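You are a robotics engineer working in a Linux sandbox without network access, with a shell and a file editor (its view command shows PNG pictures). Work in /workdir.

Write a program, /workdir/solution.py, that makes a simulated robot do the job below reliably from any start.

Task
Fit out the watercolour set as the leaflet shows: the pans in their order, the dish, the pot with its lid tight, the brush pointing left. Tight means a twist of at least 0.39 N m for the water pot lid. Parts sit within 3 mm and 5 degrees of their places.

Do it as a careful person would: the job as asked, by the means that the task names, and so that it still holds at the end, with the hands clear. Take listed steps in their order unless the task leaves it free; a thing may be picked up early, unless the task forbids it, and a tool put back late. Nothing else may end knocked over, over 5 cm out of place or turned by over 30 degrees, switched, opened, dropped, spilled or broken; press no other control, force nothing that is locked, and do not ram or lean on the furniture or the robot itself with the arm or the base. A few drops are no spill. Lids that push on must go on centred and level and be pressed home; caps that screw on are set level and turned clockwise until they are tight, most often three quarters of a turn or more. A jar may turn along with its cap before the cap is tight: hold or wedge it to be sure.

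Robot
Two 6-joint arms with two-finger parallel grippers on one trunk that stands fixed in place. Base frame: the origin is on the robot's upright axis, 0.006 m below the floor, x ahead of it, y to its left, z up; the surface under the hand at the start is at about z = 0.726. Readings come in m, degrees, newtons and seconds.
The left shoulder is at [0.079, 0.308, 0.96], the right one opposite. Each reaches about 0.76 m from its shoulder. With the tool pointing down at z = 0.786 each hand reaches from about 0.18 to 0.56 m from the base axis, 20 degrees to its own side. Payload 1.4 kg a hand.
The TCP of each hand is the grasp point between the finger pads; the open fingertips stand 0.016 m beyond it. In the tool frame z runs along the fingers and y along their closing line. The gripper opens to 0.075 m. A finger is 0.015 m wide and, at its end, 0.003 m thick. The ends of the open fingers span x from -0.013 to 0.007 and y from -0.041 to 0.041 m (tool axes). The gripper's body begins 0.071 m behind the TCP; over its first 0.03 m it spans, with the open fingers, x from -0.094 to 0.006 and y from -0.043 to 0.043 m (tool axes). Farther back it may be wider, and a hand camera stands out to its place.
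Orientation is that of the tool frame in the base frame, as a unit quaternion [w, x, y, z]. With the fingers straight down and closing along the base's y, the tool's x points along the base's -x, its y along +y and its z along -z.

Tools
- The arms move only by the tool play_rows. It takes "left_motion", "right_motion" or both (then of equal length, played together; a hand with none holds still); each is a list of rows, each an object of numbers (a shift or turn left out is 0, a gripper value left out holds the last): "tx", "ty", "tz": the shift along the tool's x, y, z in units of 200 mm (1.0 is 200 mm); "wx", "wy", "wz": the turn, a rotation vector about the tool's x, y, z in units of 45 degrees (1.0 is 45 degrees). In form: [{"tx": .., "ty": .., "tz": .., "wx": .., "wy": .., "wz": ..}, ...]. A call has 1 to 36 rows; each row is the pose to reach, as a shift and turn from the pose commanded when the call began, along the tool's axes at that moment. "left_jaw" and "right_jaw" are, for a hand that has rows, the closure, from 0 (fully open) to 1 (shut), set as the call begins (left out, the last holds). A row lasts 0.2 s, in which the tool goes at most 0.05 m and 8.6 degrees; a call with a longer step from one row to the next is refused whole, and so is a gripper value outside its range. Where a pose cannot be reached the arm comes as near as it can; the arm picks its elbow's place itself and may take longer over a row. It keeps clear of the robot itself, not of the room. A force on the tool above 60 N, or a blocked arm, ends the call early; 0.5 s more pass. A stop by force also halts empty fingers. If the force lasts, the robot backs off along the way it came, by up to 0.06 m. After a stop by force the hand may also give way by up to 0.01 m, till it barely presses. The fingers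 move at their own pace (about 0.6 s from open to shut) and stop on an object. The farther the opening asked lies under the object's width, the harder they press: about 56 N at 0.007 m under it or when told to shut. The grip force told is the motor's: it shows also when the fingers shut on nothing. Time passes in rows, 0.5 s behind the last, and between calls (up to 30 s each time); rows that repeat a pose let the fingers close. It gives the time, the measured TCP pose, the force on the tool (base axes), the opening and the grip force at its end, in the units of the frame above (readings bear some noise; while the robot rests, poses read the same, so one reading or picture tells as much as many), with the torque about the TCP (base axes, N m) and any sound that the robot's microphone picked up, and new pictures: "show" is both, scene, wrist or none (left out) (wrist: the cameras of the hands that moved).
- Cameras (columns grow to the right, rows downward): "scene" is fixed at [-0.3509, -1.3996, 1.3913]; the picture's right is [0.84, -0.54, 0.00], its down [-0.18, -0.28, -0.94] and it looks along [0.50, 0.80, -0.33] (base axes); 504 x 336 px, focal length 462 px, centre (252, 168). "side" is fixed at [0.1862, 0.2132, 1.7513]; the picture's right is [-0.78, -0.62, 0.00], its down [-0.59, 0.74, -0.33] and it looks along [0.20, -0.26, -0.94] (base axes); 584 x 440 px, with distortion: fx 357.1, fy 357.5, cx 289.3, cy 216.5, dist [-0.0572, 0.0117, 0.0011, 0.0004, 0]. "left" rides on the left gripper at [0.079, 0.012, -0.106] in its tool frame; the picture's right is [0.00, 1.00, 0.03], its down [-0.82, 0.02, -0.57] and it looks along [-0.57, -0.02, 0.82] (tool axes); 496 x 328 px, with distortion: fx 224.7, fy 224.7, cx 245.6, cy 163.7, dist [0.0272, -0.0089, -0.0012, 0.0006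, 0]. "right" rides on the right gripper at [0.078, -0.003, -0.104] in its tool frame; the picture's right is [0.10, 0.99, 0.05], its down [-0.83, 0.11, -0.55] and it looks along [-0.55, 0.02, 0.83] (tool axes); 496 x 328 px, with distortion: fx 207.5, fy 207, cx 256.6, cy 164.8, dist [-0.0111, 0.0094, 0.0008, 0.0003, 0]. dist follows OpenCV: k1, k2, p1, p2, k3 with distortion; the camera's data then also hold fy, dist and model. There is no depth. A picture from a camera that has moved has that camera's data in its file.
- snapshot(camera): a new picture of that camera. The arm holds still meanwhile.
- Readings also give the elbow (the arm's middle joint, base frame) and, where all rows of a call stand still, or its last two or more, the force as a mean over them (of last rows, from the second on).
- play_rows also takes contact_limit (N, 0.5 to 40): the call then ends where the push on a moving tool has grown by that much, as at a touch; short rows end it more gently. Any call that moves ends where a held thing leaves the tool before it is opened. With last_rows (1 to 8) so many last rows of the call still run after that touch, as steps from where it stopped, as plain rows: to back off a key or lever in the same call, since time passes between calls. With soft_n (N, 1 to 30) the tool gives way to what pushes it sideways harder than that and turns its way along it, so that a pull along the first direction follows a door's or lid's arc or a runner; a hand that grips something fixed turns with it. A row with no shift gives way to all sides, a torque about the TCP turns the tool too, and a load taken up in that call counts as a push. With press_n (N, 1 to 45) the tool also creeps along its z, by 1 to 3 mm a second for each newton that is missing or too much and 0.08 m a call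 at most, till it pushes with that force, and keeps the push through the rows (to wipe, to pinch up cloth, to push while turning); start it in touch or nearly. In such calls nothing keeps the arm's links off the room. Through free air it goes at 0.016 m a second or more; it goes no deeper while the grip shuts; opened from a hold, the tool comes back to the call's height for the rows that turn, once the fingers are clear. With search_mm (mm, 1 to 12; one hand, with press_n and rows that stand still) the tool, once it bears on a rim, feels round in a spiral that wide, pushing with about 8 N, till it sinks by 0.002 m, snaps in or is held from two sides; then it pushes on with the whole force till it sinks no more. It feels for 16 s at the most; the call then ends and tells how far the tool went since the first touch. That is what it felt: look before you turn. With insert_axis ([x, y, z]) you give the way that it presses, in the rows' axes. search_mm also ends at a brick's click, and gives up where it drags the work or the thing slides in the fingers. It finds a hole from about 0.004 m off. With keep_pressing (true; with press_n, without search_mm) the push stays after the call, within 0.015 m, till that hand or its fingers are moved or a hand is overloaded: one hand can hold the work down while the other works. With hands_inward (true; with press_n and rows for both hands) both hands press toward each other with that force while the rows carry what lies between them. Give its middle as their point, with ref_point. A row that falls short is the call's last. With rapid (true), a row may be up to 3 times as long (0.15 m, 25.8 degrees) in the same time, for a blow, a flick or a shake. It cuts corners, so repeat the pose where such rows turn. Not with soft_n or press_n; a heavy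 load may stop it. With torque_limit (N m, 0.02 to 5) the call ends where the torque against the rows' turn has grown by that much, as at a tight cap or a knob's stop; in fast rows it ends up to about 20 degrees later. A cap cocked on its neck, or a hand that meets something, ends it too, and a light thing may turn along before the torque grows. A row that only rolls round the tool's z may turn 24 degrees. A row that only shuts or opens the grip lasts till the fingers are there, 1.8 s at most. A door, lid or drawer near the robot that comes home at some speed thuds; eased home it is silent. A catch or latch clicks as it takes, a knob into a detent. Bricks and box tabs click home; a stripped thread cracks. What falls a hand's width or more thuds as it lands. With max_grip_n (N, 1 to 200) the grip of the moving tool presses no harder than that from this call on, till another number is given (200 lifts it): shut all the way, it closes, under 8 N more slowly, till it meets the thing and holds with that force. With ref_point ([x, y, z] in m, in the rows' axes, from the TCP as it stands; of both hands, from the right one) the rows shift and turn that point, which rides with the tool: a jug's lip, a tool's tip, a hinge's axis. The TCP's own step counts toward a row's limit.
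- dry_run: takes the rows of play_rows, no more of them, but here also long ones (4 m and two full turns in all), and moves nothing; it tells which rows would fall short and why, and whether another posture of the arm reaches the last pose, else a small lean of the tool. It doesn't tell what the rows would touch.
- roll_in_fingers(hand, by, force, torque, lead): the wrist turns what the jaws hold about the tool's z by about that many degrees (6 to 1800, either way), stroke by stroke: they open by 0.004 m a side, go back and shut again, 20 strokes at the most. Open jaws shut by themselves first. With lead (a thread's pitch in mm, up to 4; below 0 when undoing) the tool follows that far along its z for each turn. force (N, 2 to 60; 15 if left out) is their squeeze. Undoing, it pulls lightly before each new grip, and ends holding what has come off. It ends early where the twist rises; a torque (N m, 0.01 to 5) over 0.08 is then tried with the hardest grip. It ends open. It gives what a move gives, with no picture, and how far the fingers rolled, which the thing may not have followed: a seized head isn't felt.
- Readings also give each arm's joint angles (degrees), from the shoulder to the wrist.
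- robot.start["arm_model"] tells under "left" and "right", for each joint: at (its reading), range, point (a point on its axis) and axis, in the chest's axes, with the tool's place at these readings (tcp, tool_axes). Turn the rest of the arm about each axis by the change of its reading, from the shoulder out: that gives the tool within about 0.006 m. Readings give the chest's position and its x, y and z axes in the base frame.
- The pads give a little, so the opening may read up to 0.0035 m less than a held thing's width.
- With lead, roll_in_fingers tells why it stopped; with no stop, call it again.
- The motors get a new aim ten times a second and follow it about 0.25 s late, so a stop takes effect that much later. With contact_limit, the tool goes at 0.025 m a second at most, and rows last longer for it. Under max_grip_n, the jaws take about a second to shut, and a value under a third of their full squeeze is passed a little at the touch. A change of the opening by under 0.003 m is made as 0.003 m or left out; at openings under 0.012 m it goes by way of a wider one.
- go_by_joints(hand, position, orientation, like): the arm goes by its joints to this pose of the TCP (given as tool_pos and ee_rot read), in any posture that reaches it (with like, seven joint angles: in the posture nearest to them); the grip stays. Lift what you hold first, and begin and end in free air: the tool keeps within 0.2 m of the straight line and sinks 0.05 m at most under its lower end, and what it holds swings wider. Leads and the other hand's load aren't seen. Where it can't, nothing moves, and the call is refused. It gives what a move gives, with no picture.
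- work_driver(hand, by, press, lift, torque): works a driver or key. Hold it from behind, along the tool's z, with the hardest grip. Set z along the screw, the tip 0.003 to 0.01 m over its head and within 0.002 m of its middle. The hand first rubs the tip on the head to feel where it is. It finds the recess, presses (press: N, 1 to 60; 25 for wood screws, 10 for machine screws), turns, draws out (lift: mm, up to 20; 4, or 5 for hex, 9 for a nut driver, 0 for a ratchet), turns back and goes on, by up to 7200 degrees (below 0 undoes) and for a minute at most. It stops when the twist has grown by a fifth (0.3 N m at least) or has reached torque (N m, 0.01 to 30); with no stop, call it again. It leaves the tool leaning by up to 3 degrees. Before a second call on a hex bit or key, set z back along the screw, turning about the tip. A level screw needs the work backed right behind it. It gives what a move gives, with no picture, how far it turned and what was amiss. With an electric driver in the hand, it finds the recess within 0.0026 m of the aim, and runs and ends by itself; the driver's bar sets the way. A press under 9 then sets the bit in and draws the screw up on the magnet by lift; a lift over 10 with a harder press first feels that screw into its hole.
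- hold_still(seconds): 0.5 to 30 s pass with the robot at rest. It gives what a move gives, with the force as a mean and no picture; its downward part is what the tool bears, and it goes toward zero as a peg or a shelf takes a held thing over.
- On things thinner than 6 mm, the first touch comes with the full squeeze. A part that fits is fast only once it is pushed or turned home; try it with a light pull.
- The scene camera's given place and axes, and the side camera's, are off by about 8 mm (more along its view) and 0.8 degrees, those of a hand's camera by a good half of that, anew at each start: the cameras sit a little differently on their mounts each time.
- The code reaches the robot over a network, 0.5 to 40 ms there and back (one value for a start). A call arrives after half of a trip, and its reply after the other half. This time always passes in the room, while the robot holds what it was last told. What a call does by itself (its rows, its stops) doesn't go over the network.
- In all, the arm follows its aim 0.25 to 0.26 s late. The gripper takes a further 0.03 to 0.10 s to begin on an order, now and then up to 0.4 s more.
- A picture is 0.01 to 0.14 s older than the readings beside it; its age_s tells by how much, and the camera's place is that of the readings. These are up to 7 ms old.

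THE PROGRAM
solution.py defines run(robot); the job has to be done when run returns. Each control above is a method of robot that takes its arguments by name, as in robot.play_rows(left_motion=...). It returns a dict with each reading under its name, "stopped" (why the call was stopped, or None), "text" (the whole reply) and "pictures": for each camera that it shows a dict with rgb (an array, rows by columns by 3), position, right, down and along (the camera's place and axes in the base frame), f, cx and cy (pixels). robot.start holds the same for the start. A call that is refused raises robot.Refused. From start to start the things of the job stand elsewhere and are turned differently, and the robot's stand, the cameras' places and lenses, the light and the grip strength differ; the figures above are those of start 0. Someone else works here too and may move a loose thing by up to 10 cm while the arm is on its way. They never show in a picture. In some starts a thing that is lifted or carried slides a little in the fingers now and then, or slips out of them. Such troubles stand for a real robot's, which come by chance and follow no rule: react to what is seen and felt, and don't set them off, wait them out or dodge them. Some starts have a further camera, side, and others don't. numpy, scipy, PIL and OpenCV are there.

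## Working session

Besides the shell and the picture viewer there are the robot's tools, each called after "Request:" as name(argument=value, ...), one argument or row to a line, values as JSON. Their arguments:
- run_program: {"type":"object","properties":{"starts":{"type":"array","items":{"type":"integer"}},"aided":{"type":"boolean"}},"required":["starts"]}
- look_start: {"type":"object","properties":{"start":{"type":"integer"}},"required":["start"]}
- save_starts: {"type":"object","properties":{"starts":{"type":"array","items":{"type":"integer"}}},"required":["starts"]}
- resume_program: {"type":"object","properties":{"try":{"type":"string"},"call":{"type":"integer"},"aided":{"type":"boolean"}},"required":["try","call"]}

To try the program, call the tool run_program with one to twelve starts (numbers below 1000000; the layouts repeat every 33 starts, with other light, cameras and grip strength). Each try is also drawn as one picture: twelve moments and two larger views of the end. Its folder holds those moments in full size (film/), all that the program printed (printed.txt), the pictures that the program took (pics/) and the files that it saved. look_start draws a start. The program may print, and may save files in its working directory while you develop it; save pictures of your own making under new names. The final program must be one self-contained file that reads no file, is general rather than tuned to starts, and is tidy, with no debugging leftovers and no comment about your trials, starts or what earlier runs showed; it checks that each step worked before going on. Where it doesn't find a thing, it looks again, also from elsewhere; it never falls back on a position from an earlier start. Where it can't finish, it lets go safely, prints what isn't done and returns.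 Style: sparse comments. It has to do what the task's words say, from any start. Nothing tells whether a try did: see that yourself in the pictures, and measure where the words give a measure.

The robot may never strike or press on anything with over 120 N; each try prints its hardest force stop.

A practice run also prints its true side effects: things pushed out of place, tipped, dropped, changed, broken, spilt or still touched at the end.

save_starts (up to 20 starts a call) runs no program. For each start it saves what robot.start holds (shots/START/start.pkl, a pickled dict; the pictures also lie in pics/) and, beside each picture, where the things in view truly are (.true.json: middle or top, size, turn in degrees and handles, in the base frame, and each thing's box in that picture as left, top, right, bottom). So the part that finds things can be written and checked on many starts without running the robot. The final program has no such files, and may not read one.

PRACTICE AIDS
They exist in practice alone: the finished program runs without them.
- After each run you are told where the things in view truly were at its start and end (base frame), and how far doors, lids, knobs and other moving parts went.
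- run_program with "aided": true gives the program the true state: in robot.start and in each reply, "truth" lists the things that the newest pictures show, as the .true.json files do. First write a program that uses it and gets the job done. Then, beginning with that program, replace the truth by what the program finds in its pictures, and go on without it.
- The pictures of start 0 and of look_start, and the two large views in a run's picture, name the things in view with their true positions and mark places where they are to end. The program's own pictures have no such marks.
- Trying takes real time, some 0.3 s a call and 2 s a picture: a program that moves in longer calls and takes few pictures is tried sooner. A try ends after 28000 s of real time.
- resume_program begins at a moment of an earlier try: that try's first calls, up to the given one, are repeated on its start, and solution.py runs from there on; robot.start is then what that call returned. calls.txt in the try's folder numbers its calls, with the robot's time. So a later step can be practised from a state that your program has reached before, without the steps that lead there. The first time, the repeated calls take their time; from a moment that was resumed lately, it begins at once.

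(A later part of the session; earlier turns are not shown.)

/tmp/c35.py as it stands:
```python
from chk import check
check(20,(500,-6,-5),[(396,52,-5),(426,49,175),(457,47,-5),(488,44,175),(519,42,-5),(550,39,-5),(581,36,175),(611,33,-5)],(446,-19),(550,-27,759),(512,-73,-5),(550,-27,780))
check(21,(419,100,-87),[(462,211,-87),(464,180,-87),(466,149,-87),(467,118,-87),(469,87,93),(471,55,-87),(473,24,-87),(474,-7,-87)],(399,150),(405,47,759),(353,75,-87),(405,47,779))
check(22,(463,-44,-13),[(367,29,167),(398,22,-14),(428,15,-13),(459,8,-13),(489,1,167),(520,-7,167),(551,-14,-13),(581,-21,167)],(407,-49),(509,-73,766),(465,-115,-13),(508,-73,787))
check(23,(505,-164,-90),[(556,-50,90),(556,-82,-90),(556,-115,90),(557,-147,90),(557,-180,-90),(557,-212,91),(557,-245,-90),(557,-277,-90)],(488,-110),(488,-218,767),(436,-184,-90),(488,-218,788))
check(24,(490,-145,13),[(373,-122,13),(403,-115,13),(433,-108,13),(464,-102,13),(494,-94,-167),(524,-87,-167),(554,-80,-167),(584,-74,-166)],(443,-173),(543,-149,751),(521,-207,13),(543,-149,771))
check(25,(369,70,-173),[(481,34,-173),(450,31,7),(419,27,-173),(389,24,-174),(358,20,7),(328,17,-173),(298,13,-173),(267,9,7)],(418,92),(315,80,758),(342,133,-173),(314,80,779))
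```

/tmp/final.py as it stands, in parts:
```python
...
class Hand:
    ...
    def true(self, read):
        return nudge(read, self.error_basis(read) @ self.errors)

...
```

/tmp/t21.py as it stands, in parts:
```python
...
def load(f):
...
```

View /workdir/runs/035_start25/film.png

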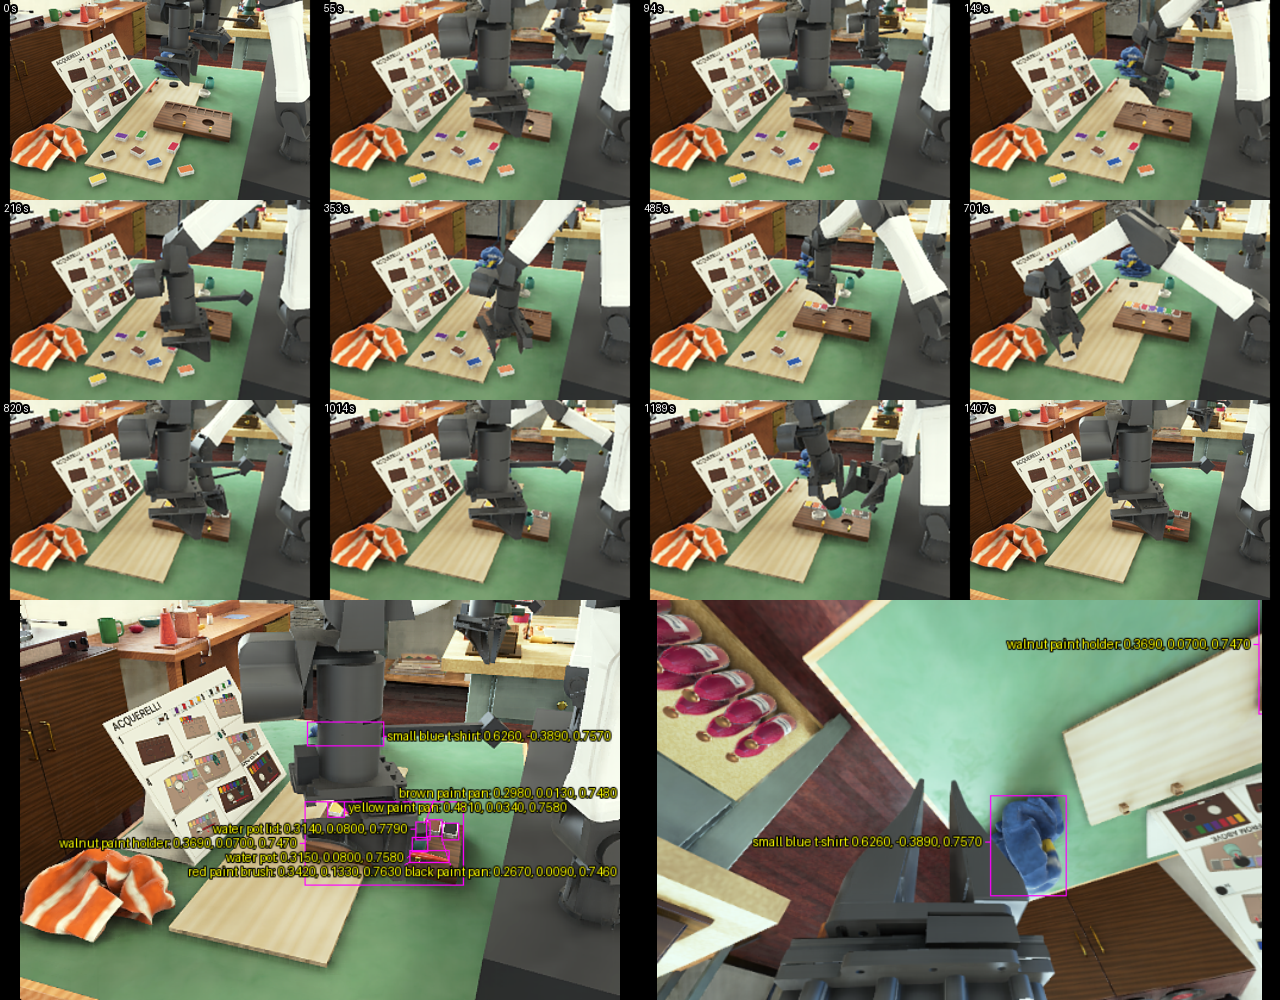

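```bash
cd /tmp; cat > /tmp/chk.py <<'E'
import numpy as np,sys
def check(name,h,pans,dish,pot,brush,lid):
    nom=np.array([((i-3.5)*31.87,50.15) for i in range(8)]+[(-53.1,-17.4),(53.1,-17.4),(0,0),(19.4,-68.55)])@[1,1j]
    got=np.array([complex(p[0]-h[0],p[1]-h[1]) for p in pans+[dish,pot,h,brush]])
    w=np.array([1]*10+[2.]); A=np.c_[nom,np.ones(12)]
    a,b=np.linalg.lstsq(A[:11]*w[:,None],got[:11]*w,rcond=None)[0]; d=(got-a*nom-b)/a*abs(a); e=abs(d); yaw=np.degrees(np.angle(a))
    print(name,'k %.3f'%abs(a),'pans max %.1f mm'%e[:8].max(),'%.1f deg'%max(abs((p[2]-yaw+90)%180-90) for p in pans),
      'dish %.1f pot %.1f'%tuple(e[8:10]),'brush along %.1f across %.1f'%(d[11].real,d[11].imag),'%.1f deg'%((brush[2]-yaw+180)%360-180),'lid off %.0f up %.0f'%(np.hypot(lid[0]-pot[0],lid[1]-pot[1]),lid[2]-pot[2]))
E
cat > /tmp/c34.py <<'E'
from chk import check
check(73,(388,-4,159),[(475,-93,-21),(445,-81,-21),(415,-69,-21),(384,-58,-21),(354,-46,159),(324,-35,159),(293,-23,159),(263,-12,-21)],(445,-7),(343,32,767),(393,68,159),(342,31,789))
check(77,(540,114,-95),[(600,220,-95),(597,188,-95),(594,157,85),(592,125,-95),(588,94,85),(586,62,-95),(583,31,85),(580,-1,-95)],(528,168),(519,64,754),(471,101,-95),(519,64,775))
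check(79,(378,-161,-13),[(279,-86,-13),(310,-93,-13),(341,-101,167),(373,-108,-13),(405,-115,-13),(437,-122,167),(468,-130,167),(499,-136,167)],(322,-167),(427,-191,771),(381,-234,-12),(427,-191,792))
check(108,(510,-78,71),[(426,-166,-109),(436,-136,71),(447,-106,-109),(458,-76,-109),(468,-46,-109),(479,-17,71),(489,14,71),(500,44,-109)],(509,-133),(544,-34,769),(581,-82,71),(544,-34,790))
E
python3 c34.py; python3 c35.py; cd /workdir; grep -h "HOME brush" runs/03[34]*/notes.txt | cut -c1-90; python3 - <<'E'
import json,glob
f=glob.glob('/workdir/shots/0/pics/*side*.true.json')[0]
for t in (lambda d: d if isinstance(d,list) else next(v for v in d.values() if isinstance(v,list)))(json.load(open(f))):
    if any(w in t['name'] for w in('brush','holder')): print(str(t)[:600])
E
ls start0 start0/pics
```

```text
73 k 1.021 pans max 0.7 mm 0.1 deg dish 0.4 pot 0.4 brush along 1.0 across 0.6 -0.1 deg lid off 1 up 22
77 k 0.992 pans max 0.7 mm 0.2 deg dish 0.1 pot 1.1 brush along -0.0 across 0.1 0.2 deg lid off 0 up 21
79 k 1.016 pans max 0.8 mm 0.2 deg dish 0.8 pot 0.8 brush along -0.6 across -0.7 0.8 deg lid off 0 up 21
108 k 0.997 pans max 0.8 mm 0.5 deg dish 0.6 pot 0.3 brush along 0.4 across 0.0 0.5 deg lid off 0 up 21
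20 k 0.973 pans max 1.0 mm 0.2 deg dish 0.8 pot 0.4 brush along -0.9 across 0.9 -0.2 deg lid off 0 up 21
21 k 0.980 pans max 0.7 mm 0.1 deg dish 0.7 pot 0.3 brush along 1.9 across -0.2 -0.1 deg lid off 0 up 20
22 k 0.986 pans max 0.6 mm 0.7 deg dish 0.8 pot 0.8 brush along -0.6 across -0.9 0.3 deg lid off 1 up 21
23 k 1.019 pans max 0.7 mm 0.7 deg dish 0.7 pot 0.1 brush along -0.0 across 0.4 -0.3 deg lid off 0 up 21
24 k 0.970 pans max 1.0 mm 1.0 deg dish 0.3 pot 1.1 brush along -2.2 across -1.0 -0.0 deg lid off 0 up 20
25 k 0.964 pans max 0.8 mm 0.5 deg dish 0.7 pot 1.0 brush along 0.4 across 0.3 0.5 deg lid off 1 up 21
#211 HOME brush 1.95 -0.361 0.521 [-1.25 1.4 -0.65]
#223 HOME brush 2.06 2.4 0.196 [-1.35 0.62 -2.79]
#209 HOME brush 1.32 -0.0291 0.128 [-0.8 0.89 0.55]
#229 HOME brush 1.2 0.83 0.0593 [-1.19 0.76 -0.39]
#294 HOME brush 0.53 0.546 0.323 [-0.6 -0.1 -0.46]
#231 HOME brush 1.87 0.249 1.41 [-0.72 1.74 -0.02]
#243 HOME brush 0.999 0.929 0.305 [-0.91 0.59 -0.83]
#223 HOME brush 2.3 -0.265 0.981 [-0.66 2.1 0.69]
#235 HOME brush 3.64 2.05 0.177 [-1.02 4.03 -0.42]
#248 HOME brush 1.43 0.977 0.146 [-0.54 -0.1 -1.65]
#270 HOME brush 1.26 -0.824 0.0367 [-1.36 -0.38 0.53]
#648 HOME brush 2.62 0.872 0.471 [-1.4 -2.32 -0.54]
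#192 HOME brush 1.12 -0.515 0.733 [0.22 1.19 0.24]
#205 HOME brush 3.36 -2.43 0.322 [ 0.64 -3.76 1.61]
#205 HOME brush 0.784 0.497 0.276 [-0.31 0.43 -0.76]
#217 HOME brush 2.97 -0.939 0.541 [-0.3 -3.1 -0.12]
#366 HOME brush 1.52 -1.27 0.162 [-0.1 -1.47 1.33]
#376 HOME brush 1.66 -0.787 0.00604 [ 0.18 -1.81 0.28]
#257 HOME brush 0.349 0.964 0.156 [ 0.37 -0.02 -0.96]
#270 HOME brush 1.33 0.445 0.63 [-0.06 -1.39 0.19]
#222 HOME brush 0.842 -0.389 0.339 [ 0.53 -0.06 0.76]
#234 HOME brush 3.16 0.127 0.376 [-0.43 3.11 0.37]
#189 HOME brush 0.993 0.322 0.0585 [-0.74 0.6 0.43]
#201 HOME brush 1.44 2.53 0.891 [-1.05 1.29 -2.38]
#196 HOME brush 0.998 0.578 0.369 [-0.46 -0.05 -1.06]
#208 HOME brush 3.18 -0.424 0.0788 [-1.55 -2.74 -0.62]
{'name': 'walnut paint holder', 'centre': [0.452, -0.096, 0.752], 'size': [0.259, 0.163, 0.033], 'yaw': -30.0, 'tilt': 0, 'foot_top_z': [0.735, 0.768], 'box': [246, 154, 329, 248]}
{'name': 'red paint brush', 'centre': [0.638, -0.337, 0.749], 'size': [0.185, 0.011, 0.011], 'yaw': 85.0, 'tilt': 0, 'foot_top_z': [0.744, 0.755], 'box': [268, 98, 306, 132]}
start0:
pics

start0/pics:
000_left.json
000_left.png
000_right.json
000_right.png
000_scene.json
000_scene.png
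000_side.json
000_side.png
```

Request:
run_program(
  starts=[26,27,28,29,30,31,32],
)

```text
start 26: the program ran to its end; ended at 1279 s after 1062 calls; force stops 0; side effects: none; picture: runs/036_start26/film.png
truly, at the start (base frame, m): walnut paint holder middle [0.408, -0.108, 0.754], turned -2.0 degrees; yellow paint pan middle [0.582, 0.337, 0.736], turned -152.0 degrees; orange paint pan middle [0.333, 0.337, 0.736], turned -117.0 degrees; red paint pan middle [0.627, 0.234, 0.745], turned -119.0 degrees; purple paint pan middle [0.537, 0.138, 0.745], turned -100.0 degrees; blue paint pan middle [0.64, 0.142, 0.745], turned -129.0 degrees; green paint pan middle [0.511, 0.235, 0.745], turned 26.0 degrees; brown paint pan middle [0.431, 0.167, 0.745], turned -7.0 degrees; black paint pan middle [0.471, 0.139, 0.745], turned -130.0 degrees; mixing dish middle [0.467, -0.274, 0.746], turned 169.0 degrees; water pot middle [0.474, -0.37, 0.762], turned -68.0 degrees; red paint brush middle [0.681, -0.263, 0.753], turned 93.0 degrees; water pot lid middle [0.588, -0.293, 0.744], turned -76.0 degrees; watercolour work board middle [0.567, -0.038, 0.74], turned -87.0 degrees
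truly, at the end (base frame, m): walnut paint holder middle [0.404, -0.11, 0.753], turned -1.0 degrees; yellow paint pan middle [0.291, -0.056, 0.753], turned 179.0 degrees; orange paint pan middle [0.324, -0.057, 0.755], turned 179.0 degrees; red paint pan middle [0.356, -0.057, 0.756], turned -2.0 degrees; purple paint pan middle [0.388, -0.058, 0.758], turned 179.0 degrees; blue paint pan middle [0.421, -0.059, 0.759], turned 179.0 degrees; green paint pan middle [0.453, -0.06, 0.761], turned -2.0 degrees; brown paint pan middle [0.486, -0.06, 0.763], turned -2.0 degrees; black paint pan middle [0.518, -0.061, 0.764], turned 179.0 degrees; mixing dish middle [0.349, -0.126, 0.758], turned 161.0 degrees; water pot middle [0.456, -0.129, 0.771], turned -67.0 degrees; red paint brush middle [0.42, -0.18, 0.771], turned -1.0 degrees; water pot lid middle [0.455, -0.129, 0.792], turned 124.0 degrees; small blue t-shirt middle [0.666, -0.504, 0.763], its own corners (two of the hem, then the upper outer ends) [[0.598, -0.506, 0.73], [0.654, -0.503, 0.73], [0.7, -0.596, 0.73], [0.604, -0.425, 0.734]], the middle of its top edge [0.758, -0.504, 0.73], 21% lying open
The set is fitted out.

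start 27: the program ran to its end; ended at 2375 s after 1761 calls; force stops 0; side effects: none; picture: runs/036_start27/film.png
truly, at the start (base frame, m): walnut paint holder middle [0.336, 0.178, 0.735], turned 20.0 degrees; yellow paint pan middle [0.449, 0.586, 0.718], turned 108.0 degrees; orange paint pan middle [0.323, 0.558, 0.718], turned 63.0 degrees; red paint pan middle [0.458, 0.376, 0.727], turned -155.0 degrees; purple paint pan middle [0.321, 0.383, 0.726], turned -66.0 degrees; blue paint pan middle [0.527, 0.494, 0.727], turned -5.0 degrees; green paint pan middle [0.437, 0.443, 0.727], turned 103.0 degrees; brown paint pan middle [0.196, 0.502, 0.718], turned 14.0 degrees; black paint pan middle [0.533, 0.436, 0.727], turned 159.0 degrees; mixing dish middle [0.504, 0.023, 0.729], turned 6.0 degrees; water pot middle [0.512, -0.093, 0.744], turned -34.0 degrees; red paint brush middle [0.652, 0.031, 0.735], turned -75.0 degrees; water pot lid middle [0.604, -0.035, 0.726], turned 91.0 degrees; small blue t-shirt middle [0.689, -0.211, 0.746], its own corners (two of the hem, then the upper outer ends) [[0.623, -0.227, 0.713], [0.677, -0.213, 0.713], [0.741, -0.294, 0.713], [0.613, -0.146, 0.717]], the middle of its top edge [0.78, -0.193, 0.713], 21% lying open
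truly, at the end (base frame, m): walnut paint holder middle [0.286, 0.149, 0.734], turned 25.0 degrees; yellow paint pan middle [0.35, -0.061, 0.718], turned -135.0 degrees; orange paint pan middle [0.192, 0.161, 0.736], turned 25.0 degrees; red paint pan middle [0.221, 0.175, 0.737], turned -155.0 degrees; purple paint pan middle [0.25, 0.188, 0.738], turned -155.0 degrees; blue paint pan middle [0.279, 0.201, 0.739], turned -155.0 degrees; green paint pan middle [0.307, 0.214, 0.74], turned 25.0 degrees; brown paint pan middle [0.336, 0.228, 0.741], turned 25.0 degrees; black paint pan middle [0.365, 0.241, 0.743], turned -155.0 degrees; mixing dish middle [0.245, 0.112, 0.739], turned -134.0 degrees; water pot middle [0.34, 0.155, 0.75], turned -152.0 degrees; red paint brush middle [0.329, 0.094, 0.752], turned 25.0 degrees; water pot lid middle [0.339, 0.155, 0.771], turned 104.0 degrees; watercolour work board middle [0.498, 0.225, 0.723], turned -75.0 degrees
Not done: yellow pan

start 28: the program ran to its end; ended at 1610 s after 1178 calls; force stops 0; side effects: none; picture: runs/036_start28/film.png
truly, at the start (base frame, m): walnut paint holder middle [0.466, 0.119, 0.741], turned 8.0 degrees; yellow paint pan middle [0.469, 0.455, 0.722], turned 128.0 degrees; orange paint pan middle [0.384, 0.443, 0.722], turned 22.0 degrees; red paint pan middle [0.471, 0.271, 0.731], turned -123.0 degrees; purple paint pan middle [0.282, 0.219, 0.722], turned -69.0 degrees; blue paint pan middle [0.551, 0.371, 0.731], turned -127.0 degrees; green paint pan middle [0.458, 0.343, 0.731], turned 110.0 degrees; brown paint pan middle [0.265, 0.281, 0.722], turned 95.0 degrees; black paint pan middle [0.547, 0.278, 0.731], turned -151.0 degrees; mixing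 dish middle [0.422, -0.173, 0.732], turned 83.0 degrees; water pot middle [0.466, -0.273, 0.743], turned -2.0 degrees; red paint brush middle [0.63, -0.122, 0.739], turned 97.0 degrees; water pot lid middle [0.522, -0.215, 0.73], turned -77.0 degrees; watercolour work board middle [0.505, 0.085, 0.727], turned -83.0 degrees; orange tea towel middle [0.72, 0.408, 0.739], its own corners [[0.72, 0.376, 0.716], [0.704, 0.438, 0.716], [0.694, 0.43, 0.738], [0.745, 0.387, 0.716]], 23% lying open
truly, at the end (base frame, m): walnut paint holder middle [0.467, 0.118, 0.741], turned 8.0 degrees; yellow paint pan middle [0.352, 0.152, 0.746], turned -172.0 degrees; orange paint pan middle [0.383, 0.157, 0.746], turned 8.0 degrees; red paint pan middle [0.414, 0.16, 0.746], turned -172.0 degrees; purple paint pan middle [0.444, 0.164, 0.746], turned 8.0 degrees; blue paint pan middle [0.475, 0.169, 0.746], turned -172.0 degrees; green paint pan middle [0.506, 0.173, 0.746], turned 7.0 degrees; brown paint pan middle [0.537, 0.178, 0.746], turned 8.0 degrees; black paint pan middle [0.567, 0.182, 0.746], turned -172.0 degrees; mixing dish middle [0.417, 0.094, 0.747], turned -119.0 degrees; water pot middle [0.52, 0.109, 0.755], turned 20.0 degrees; red paint brush middle [0.494, 0.055, 0.758], turned 8.0 degrees; water pot lid middle [0.52, 0.109, 0.775], turned -173.0 degrees; small blue t-shirt middle [0.639, -0.372, 0.75], its own corners (two of the hem, then the upper outer ends) [[0.571, -0.379, 0.717], [0.627, -0.372, 0.717], [0.68, -0.461, 0.716], [0.571, -0.298, 0.721]], the middle of its top edge [0.731, -0.365, 0.717], 21% lying open
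The set is fitted out.

start 29: the program ran to its end; ended at 1269 s after 932 calls; force stops 0; side effects: none; picture: runs/036_start29/film.png
truly, at the start (base frame, m): walnut paint holder middle [0.339, 0.004, 0.747], turned 95.0 degrees; yellow paint pan middle [0.563, 0.224, 0.739], turned -75.0 degrees; orange paint pan middle [0.317, 0.383, 0.73], turned 17.0 degrees; red paint pan middle [0.422, 0.219, 0.739], turned -95.0 degrees; purple paint pan middle [0.398, 0.286, 0.739], turned -4.0 degrees; blue paint pan middle [0.471, 0.256, 0.739], turned -110.0 degrees; green paint pan middle [0.496, 0.195, 0.739], turned -82.0 degrees; brown paint pan middle [0.497, 0.354, 0.739], turned 141.0 degrees; black paint pan middle [0.578, 0.304, 0.739], turned 116.0 degrees; mixing dish middle [0.396, -0.187, 0.74], turned 24.0 degrees; water pot middle [0.408, -0.244, 0.756], turned 126.0 degrees; red paint brush middle [0.589, -0.192, 0.747], turned 89.0 degrees; water pot lid middle [0.538, -0.258, 0.738], turned 118.0 degrees; watercolour work board middle [0.495, 0.035, 0.735], turned -91.0 degrees; small blue t-shirt middle [0.58, -0.423, 0.758], its own corners (two of the hem, then the upper outer ends) [[0.512, -0.423, 0.725], [0.568, -0.422, 0.724], [0.611, -0.516, 0.724], [0.521, -0.342, 0.729]], the middle of its top edge [0.672, -0.427, 0.725], 21% lying open
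truly, at the end (base frame, m): walnut paint holder middle [0.335, 0.001, 0.747], turned 95.0 degrees; yellow paint pan middle [0.294, -0.113, 0.749], turned -85.0 degrees; orange paint pan middle [0.292, -0.081, 0.749], turned -85.0 degrees; red paint pan middle [0.289, -0.05, 0.749], turned 95.0 degrees; purple paint pan middle [0.287, -0.019, 0.749], turned -85.0 degrees; blue paint pan middle [0.284, 0.012, 0.748], turned 95.0 degrees; green paint pan middle [0.282, 0.043, 0.748], turned -85.0 degrees; brown paint pan middle [0.279, 0.075, 0.748], turned 94.0 degrees; black paint pan middle [0.277, 0.106, 0.748], turned 95.0 degrees; mixing dish middle [0.356, -0.051, 0.755], turned -91.0 degrees; water pot middle [0.347, 0.054, 0.762], turned -135.0 degrees; red paint brush middle [0.4, 0.024, 0.768], turned 95.0 degrees; water pot lid middle [0.345, 0.054, 0.782], turned 111.0 degrees; small blue t-shirt middle [0.58, -0.423, 0.758], its own corners (two of the hem, then the upper outer ends) [[0.512, -0.423, 0.725], [0.568, -0.422, 0.724], [0.611, -0.516, 0.724], [0.521, -0.342, 0.729]], the middle of its top edge [0.672, -0.427, 0.725], 21% lying open
The set is fitted out.

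start 30: the program ran to its end; ended at 1616 s after 1359 calls; force stops 0; side effects: none; picture: runs/036_start30/film.png
truly, at the start (base frame, m): walnut paint holder middle [0.388, -0.121, 0.736], turned -21.0 degrees; yellow paint pan middle [0.576, 0.228, 0.718], turned -179.0 degrees; orange paint pan middle [0.469, 0.238, 0.723], turned 33.0 degrees; red paint pan middle [0.626, 0.12, 0.726], turned 79.0 degrees; purple paint pan middle [0.51, 0.06, 0.726], turned 138.0 degrees; blue paint pan middle [0.506, 0.123, 0.726], turned -153.0 degrees; green paint pan middle [0.43, 0.147, 0.726], turned 34.0 degrees; brown paint pan middle [0.421, 0.06, 0.726], turned 0.0 degrees; black paint pan middle [0.575, 0.02, 0.726], turned 96.0 degrees; mixing dish middle [0.338, -0.304, 0.727], turned 69.0 degrees; water pot middle [0.394, -0.406, 0.743], turned 150.0 degrees; red paint brush middle [0.557, -0.353, 0.734], turned 81.0 degrees; water pot lid middle [0.515, -0.356, 0.726], turned -118.0 degrees; watercolour work board middle [0.496, -0.119, 0.722], turned -99.0 degrees
truly, at the end (base frame, m): walnut paint holder middle [0.379, -0.12, 0.737], turned -17.0 degrees; yellow paint pan middle [0.29, -0.041, 0.741], turned -17.0 degrees; orange paint pan middle [0.319, -0.05, 0.741], turned -17.0 degrees; red paint pan middle [0.349, -0.059, 0.741], turned -17.0 degrees; purple paint pan middle [0.379, -0.068, 0.741], turned 163.0 degrees; blue paint pan middle [0.409, -0.078, 0.741], turned 163.0 degrees; green paint pan middle [0.439, -0.087, 0.741], turned -17.0 degrees; brown paint pan middle [0.468, -0.096, 0.741], turned -17.0 degrees; black paint pan middle [0.498, -0.105, 0.741], turned 163.0 degrees; mixing dish middle [0.324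, -0.12, 0.743], turned 78.0 degrees; water pot middle [0.424, -0.151, 0.751], turned 147.0 degrees; red paint brush middle [0.376, -0.188, 0.753], turned -17.0 degrees; water pot lid middle [0.424, -0.151, 0.771], turned -177.0 degrees; small blue t-shirt middle [0.504, -0.581, 0.745], its own corners (two of the hem, then the upper outer ends) [[0.437, -0.568, 0.713], [0.492, -0.578, 0.712], [0.517, -0.678, 0.712], [0.461, -0.49, 0.716]], the middle of its top edge [0.594, -0.602, 0.712], 21% lying open; watercolour work board middle [0.496, -0.119, 0.722], turned -99.0 degrees
The set is fitted out.

start 31: the program ran to its end; ended at 1417 s after 1009 calls; force stops 0; side effects: none; picture: runs/036_start31/film.png
truly, at the start (base frame, m): walnut paint holder middle [0.413, -0.171, 0.755], turned 2.0 degrees; yellow paint pan middle [0.565, 0.2, 0.741], turned -165.0 degrees; orange paint pan middle [0.532, 0.074, 0.745], turned -173.0 degrees; red paint pan middle [0.59, -0.005, 0.745], turned 138.0 degrees; purple paint pan middle [0.371, 0.019, 0.737], turned -178.0 degrees; blue paint pan middle [0.51, -0.001, 0.745], turned -53.0 degrees; green paint pan middle [0.441, 0.165, 0.745], turned 155.0 degrees; brown paint pan middle [0.249, 0.058, 0.737], turned 9.0 degrees; black paint pan middle [0.58, 0.067, 0.745], turned -173.0 degrees; mixing dish middle [0.397, -0.32, 0.747], turned -154.0 degrees; water pot middle [0.255, -0.411, 0.753], turned -11.0 degrees; red paint brush middle [0.563, -0.372, 0.753], turned -98.0 degrees; water pot lid middle [0.48, -0.413, 0.744], turned -8.0 degrees; watercolour work board middle [0.498, -0.142, 0.741], turned -98.0 degrees; watercolour leaflet middle [0.714, -0.309, 0.854], turned -100.0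 degrees
truly, at the end (base frame, m): walnut paint holder middle [0.412, -0.171, 0.755], turned 1.0 degrees; yellow paint pan middle [0.304, -0.125, 0.76], turned 1.0 degrees; orange paint pan middle [0.334, -0.124, 0.76], turned -179.0 degrees; red paint pan middle [0.365, -0.123, 0.76], turned 1.0 degrees; purple paint pan middle [0.396, -0.123, 0.76], turned -179.0 degrees; blue paint pan middle [0.426, -0.122, 0.76], turned 1.0 degrees; green paint pan middle [0.456, -0.122, 0.76], turned -179.0 degrees; brown paint pan middle [0.488, -0.121, 0.76], turned 1.0 degrees; black paint pan middle [0.519, -0.12, 0.76], turned 1.0 degrees; mixing dish middle [0.361, -0.189, 0.761], turned -151.0 degrees; water pot middle [0.464, -0.186, 0.769], turned -83.0 degrees; red paint brush middle [0.431, -0.237, 0.772], turned 2.0 degrees; water pot lid middle [0.464, -0.186, 0.789], turned -137.0 degrees; small blue t-shirt middle [0.506, -0.618, 0.764], its own corners (two of the hem, then the upper outer ends) [[0.438, -0.608, 0.731], [0.494, -0.615, 0.731], [0.521, -0.715, 0.731], [0.46, -0.529, 0.735]], the middle of its top edge [0.596, -0.636, 0.731], 21% lying open; watercolour work board middle [0.498, -0.142, 0.741], turned -98.0 degrees
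The set is fitted out.

start 32: the program ran to its end; ended at 1645 s after 1385 calls; force stops 0; side effects: none; picture: runs/036_start32/film.png
truly, at the start (base frame, m): walnut paint holder middle [0.426, -0.077, 0.745], turned -6.0 degrees; yellow paint pan middle [0.528, 0.159, 0.734], turned -103.0 degrees; orange paint pan middle [0.371, 0.311, 0.726], turned 29.0 degrees; red paint pan middle [0.449, 0.096, 0.734], turned 160.0 degrees; purple paint pan middle [0.573, 0.184, 0.734], turned -158.0 degrees; blue paint pan middle [0.537, 0.089, 0.734], turned 80.0 degrees; green paint pan middle [0.617, 0.151, 0.734], turned 158.0 degrees; brown paint pan middle [0.289, 0.147, 0.726], turned -109.0 degrees; black paint pan middle [0.59, 0.087, 0.734], turned -172.0 degrees; mixing dish middle [0.367, -0.294, 0.736], turned -38.0 degrees; water pot middle [0.325, -0.391, 0.751], turned 165.0 degrees; red paint brush middle [0.558, -0.328, 0.742], turned -101.0 degrees; water pot lid middle [0.486, -0.339, 0.734], turned -50.0 degrees; watercolour work board middle [0.504, -0.091, 0.73], turned -101.0 degrees; watercolour leaflet middle [0.716, -0.265, 0.844], turned -98.0 degrees; small blue t-shirt middle [0.489, -0.567, 0.753], its own corners (two of the hem, then the upper outer ends) [[0.422, -0.553, 0.721], [0.477, -0.563, 0.72], [0.5, -0.664, 0.72], [0.447, -0.475, 0.724]], the middle of its top edge [0.578, -0.589, 0.72], 21% lying open
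truly, at the end (base frame, m): walnut paint holder middle [0.425, -0.073, 0.745], turned -5.0 degrees; yellow paint pan middle [0.32, -0.016, 0.749], turned 175.0 degrees; orange paint pan middle [0.351, -0.018, 0.749], turned -5.0 degrees; red paint pan middle [0.382, -0.021, 0.749], turned 175.0 degrees; purple paint pan middle [0.414, -0.023, 0.749], turned 175.0 degrees; blue paint pan middle [0.444, -0.025, 0.749], turned 175.0 degrees; green paint pan middle [0.476, -0.027, 0.749], turned -5.0 degrees; brown paint pan middle [0.507, -0.03, 0.749], turned 175.0 degrees; black paint pan middle [0.538, -0.033, 0.749], turned 176.0 degrees; mixing dish middle [0.372, -0.086, 0.752], turned -44.0 degrees; water pot middle [0.475, -0.095, 0.759], turned 2.0 degrees; red paint brush middle [0.438, -0.141, 0.762], turned -5.0 degrees; water pot lid middle [0.475, -0.095, 0.779], turned 107.0 degrees; small blue t-shirt middle [0.489, -0.567, 0.753], its own corners (two of the hem, then the upper outer ends) [[0.422, -0.553, 0.721], [0.477, -0.563, 0.72], [0.5, -0.664, 0.72], [0.447, -0.475, 0.724]], the middle of its top edge [0.578, -0.589, 0.72], 21% lying open
The set is fitted out.
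```

```bash
cd /tmp; cat > /tmp/c36.py <<'E'
from chk import check
check(26,(404,-110,-1),[(291,-56,179),(324,-57,179),(356,-57,-2),(388,-58,179),(421,-59,179),(453,-60,-2),(486,-60,-2),(518,-61,179)],(349,-126),(456,-129,771),(420,-180,-1),(455,-129,792))
check(28,(467,118,8),[(352,152,-172),(383,157,8),(414,160,-172),(444,164,8),(475,169,-172),(506,173,7),(537,178,8),(567,182,-172)],(417,94),(520,109,755),(494,55,8),(520,109,775))
check(29,(335,1,95),[(294,-113,-85),(292,-81,-85),(289,-50,95),(287,-19,-85),(284,12,95),(282,43,-85),(279,75,94),(277,106,95)],(356,-51),(347,54,762),(400,24,95),(345,54,782))
check(30,(379,-120,-17),[(290,-41,-17),(319,-50,-17),(349,-59,-17),(379,-68,163),(409,-78,163),(439,-87,-17),(468,-96,-17),(498,-105,163)],(324,-120),(424,-151,751),(376,-188,-17),(424,-151,771))
check(31,(412,-171,1),[(304,-125,1),(334,-124,-179),(365,-123,1),(396,-123,-179),(426,-122,1),(456,-122,-179),(488,-121,1),(519,-120,1)],(361,-189),(464,-186,769),(431,-237,2),(464,-186,789))
check(32,(425,-73,-5),[(320,-16,175),(351,-18,-5),(382,-21,175),(414,-23,175),(444,-25,175),(476,-27,-5),(507,-30,175),(538,-33,176)],(372,-86),(475,-95,759),(438,-141,-5),(475,-95,779))
E
python3 c36.py; cd /workdir; ls runs/036_start27/pics | wc -l; ls runs/036_start27/pics | head -4; cat runs/036_start27/printed.txt
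```

```text
26 k 1.018 pans max 0.6 mm 0.7 deg dish 0.2 pot 1.2 brush along -1.7 across -0.1 0.3 deg lid off 1 up 21
28 k 0.976 pans max 1.0 mm 1.0 deg dish 0.7 pot 0.4 brush along -0.6 across 0.4 0.0 deg lid off 0 up 20
29 k 0.984 pans max 0.6 mm 0.6 deg dish 0.9 pot 0.6 brush along -1.0 across 0.6 0.4 deg lid off 2 up 20
30 k 0.978 pans max 0.6 mm 0.2 deg dish 0.9 pot 0.5 brush along -1.8 across 1.0 0.2 deg lid off 0 up 20
31 k 0.964 pans max 1.2 mm 0.3 deg dish 0.3 pot 0.7 brush along -1.2 across -0.4 0.7 deg lid off 0 up 20
32 k 0.980 pans max 0.9 mm 0.5 deg dish 0.2 pot 1.0 brush along -0.8 across 0.6 -0.5 deg lid off 0 up 20
1312
000_left.json
000_left.png
000_right.json
000_right.png
Not done: yellow pan
```

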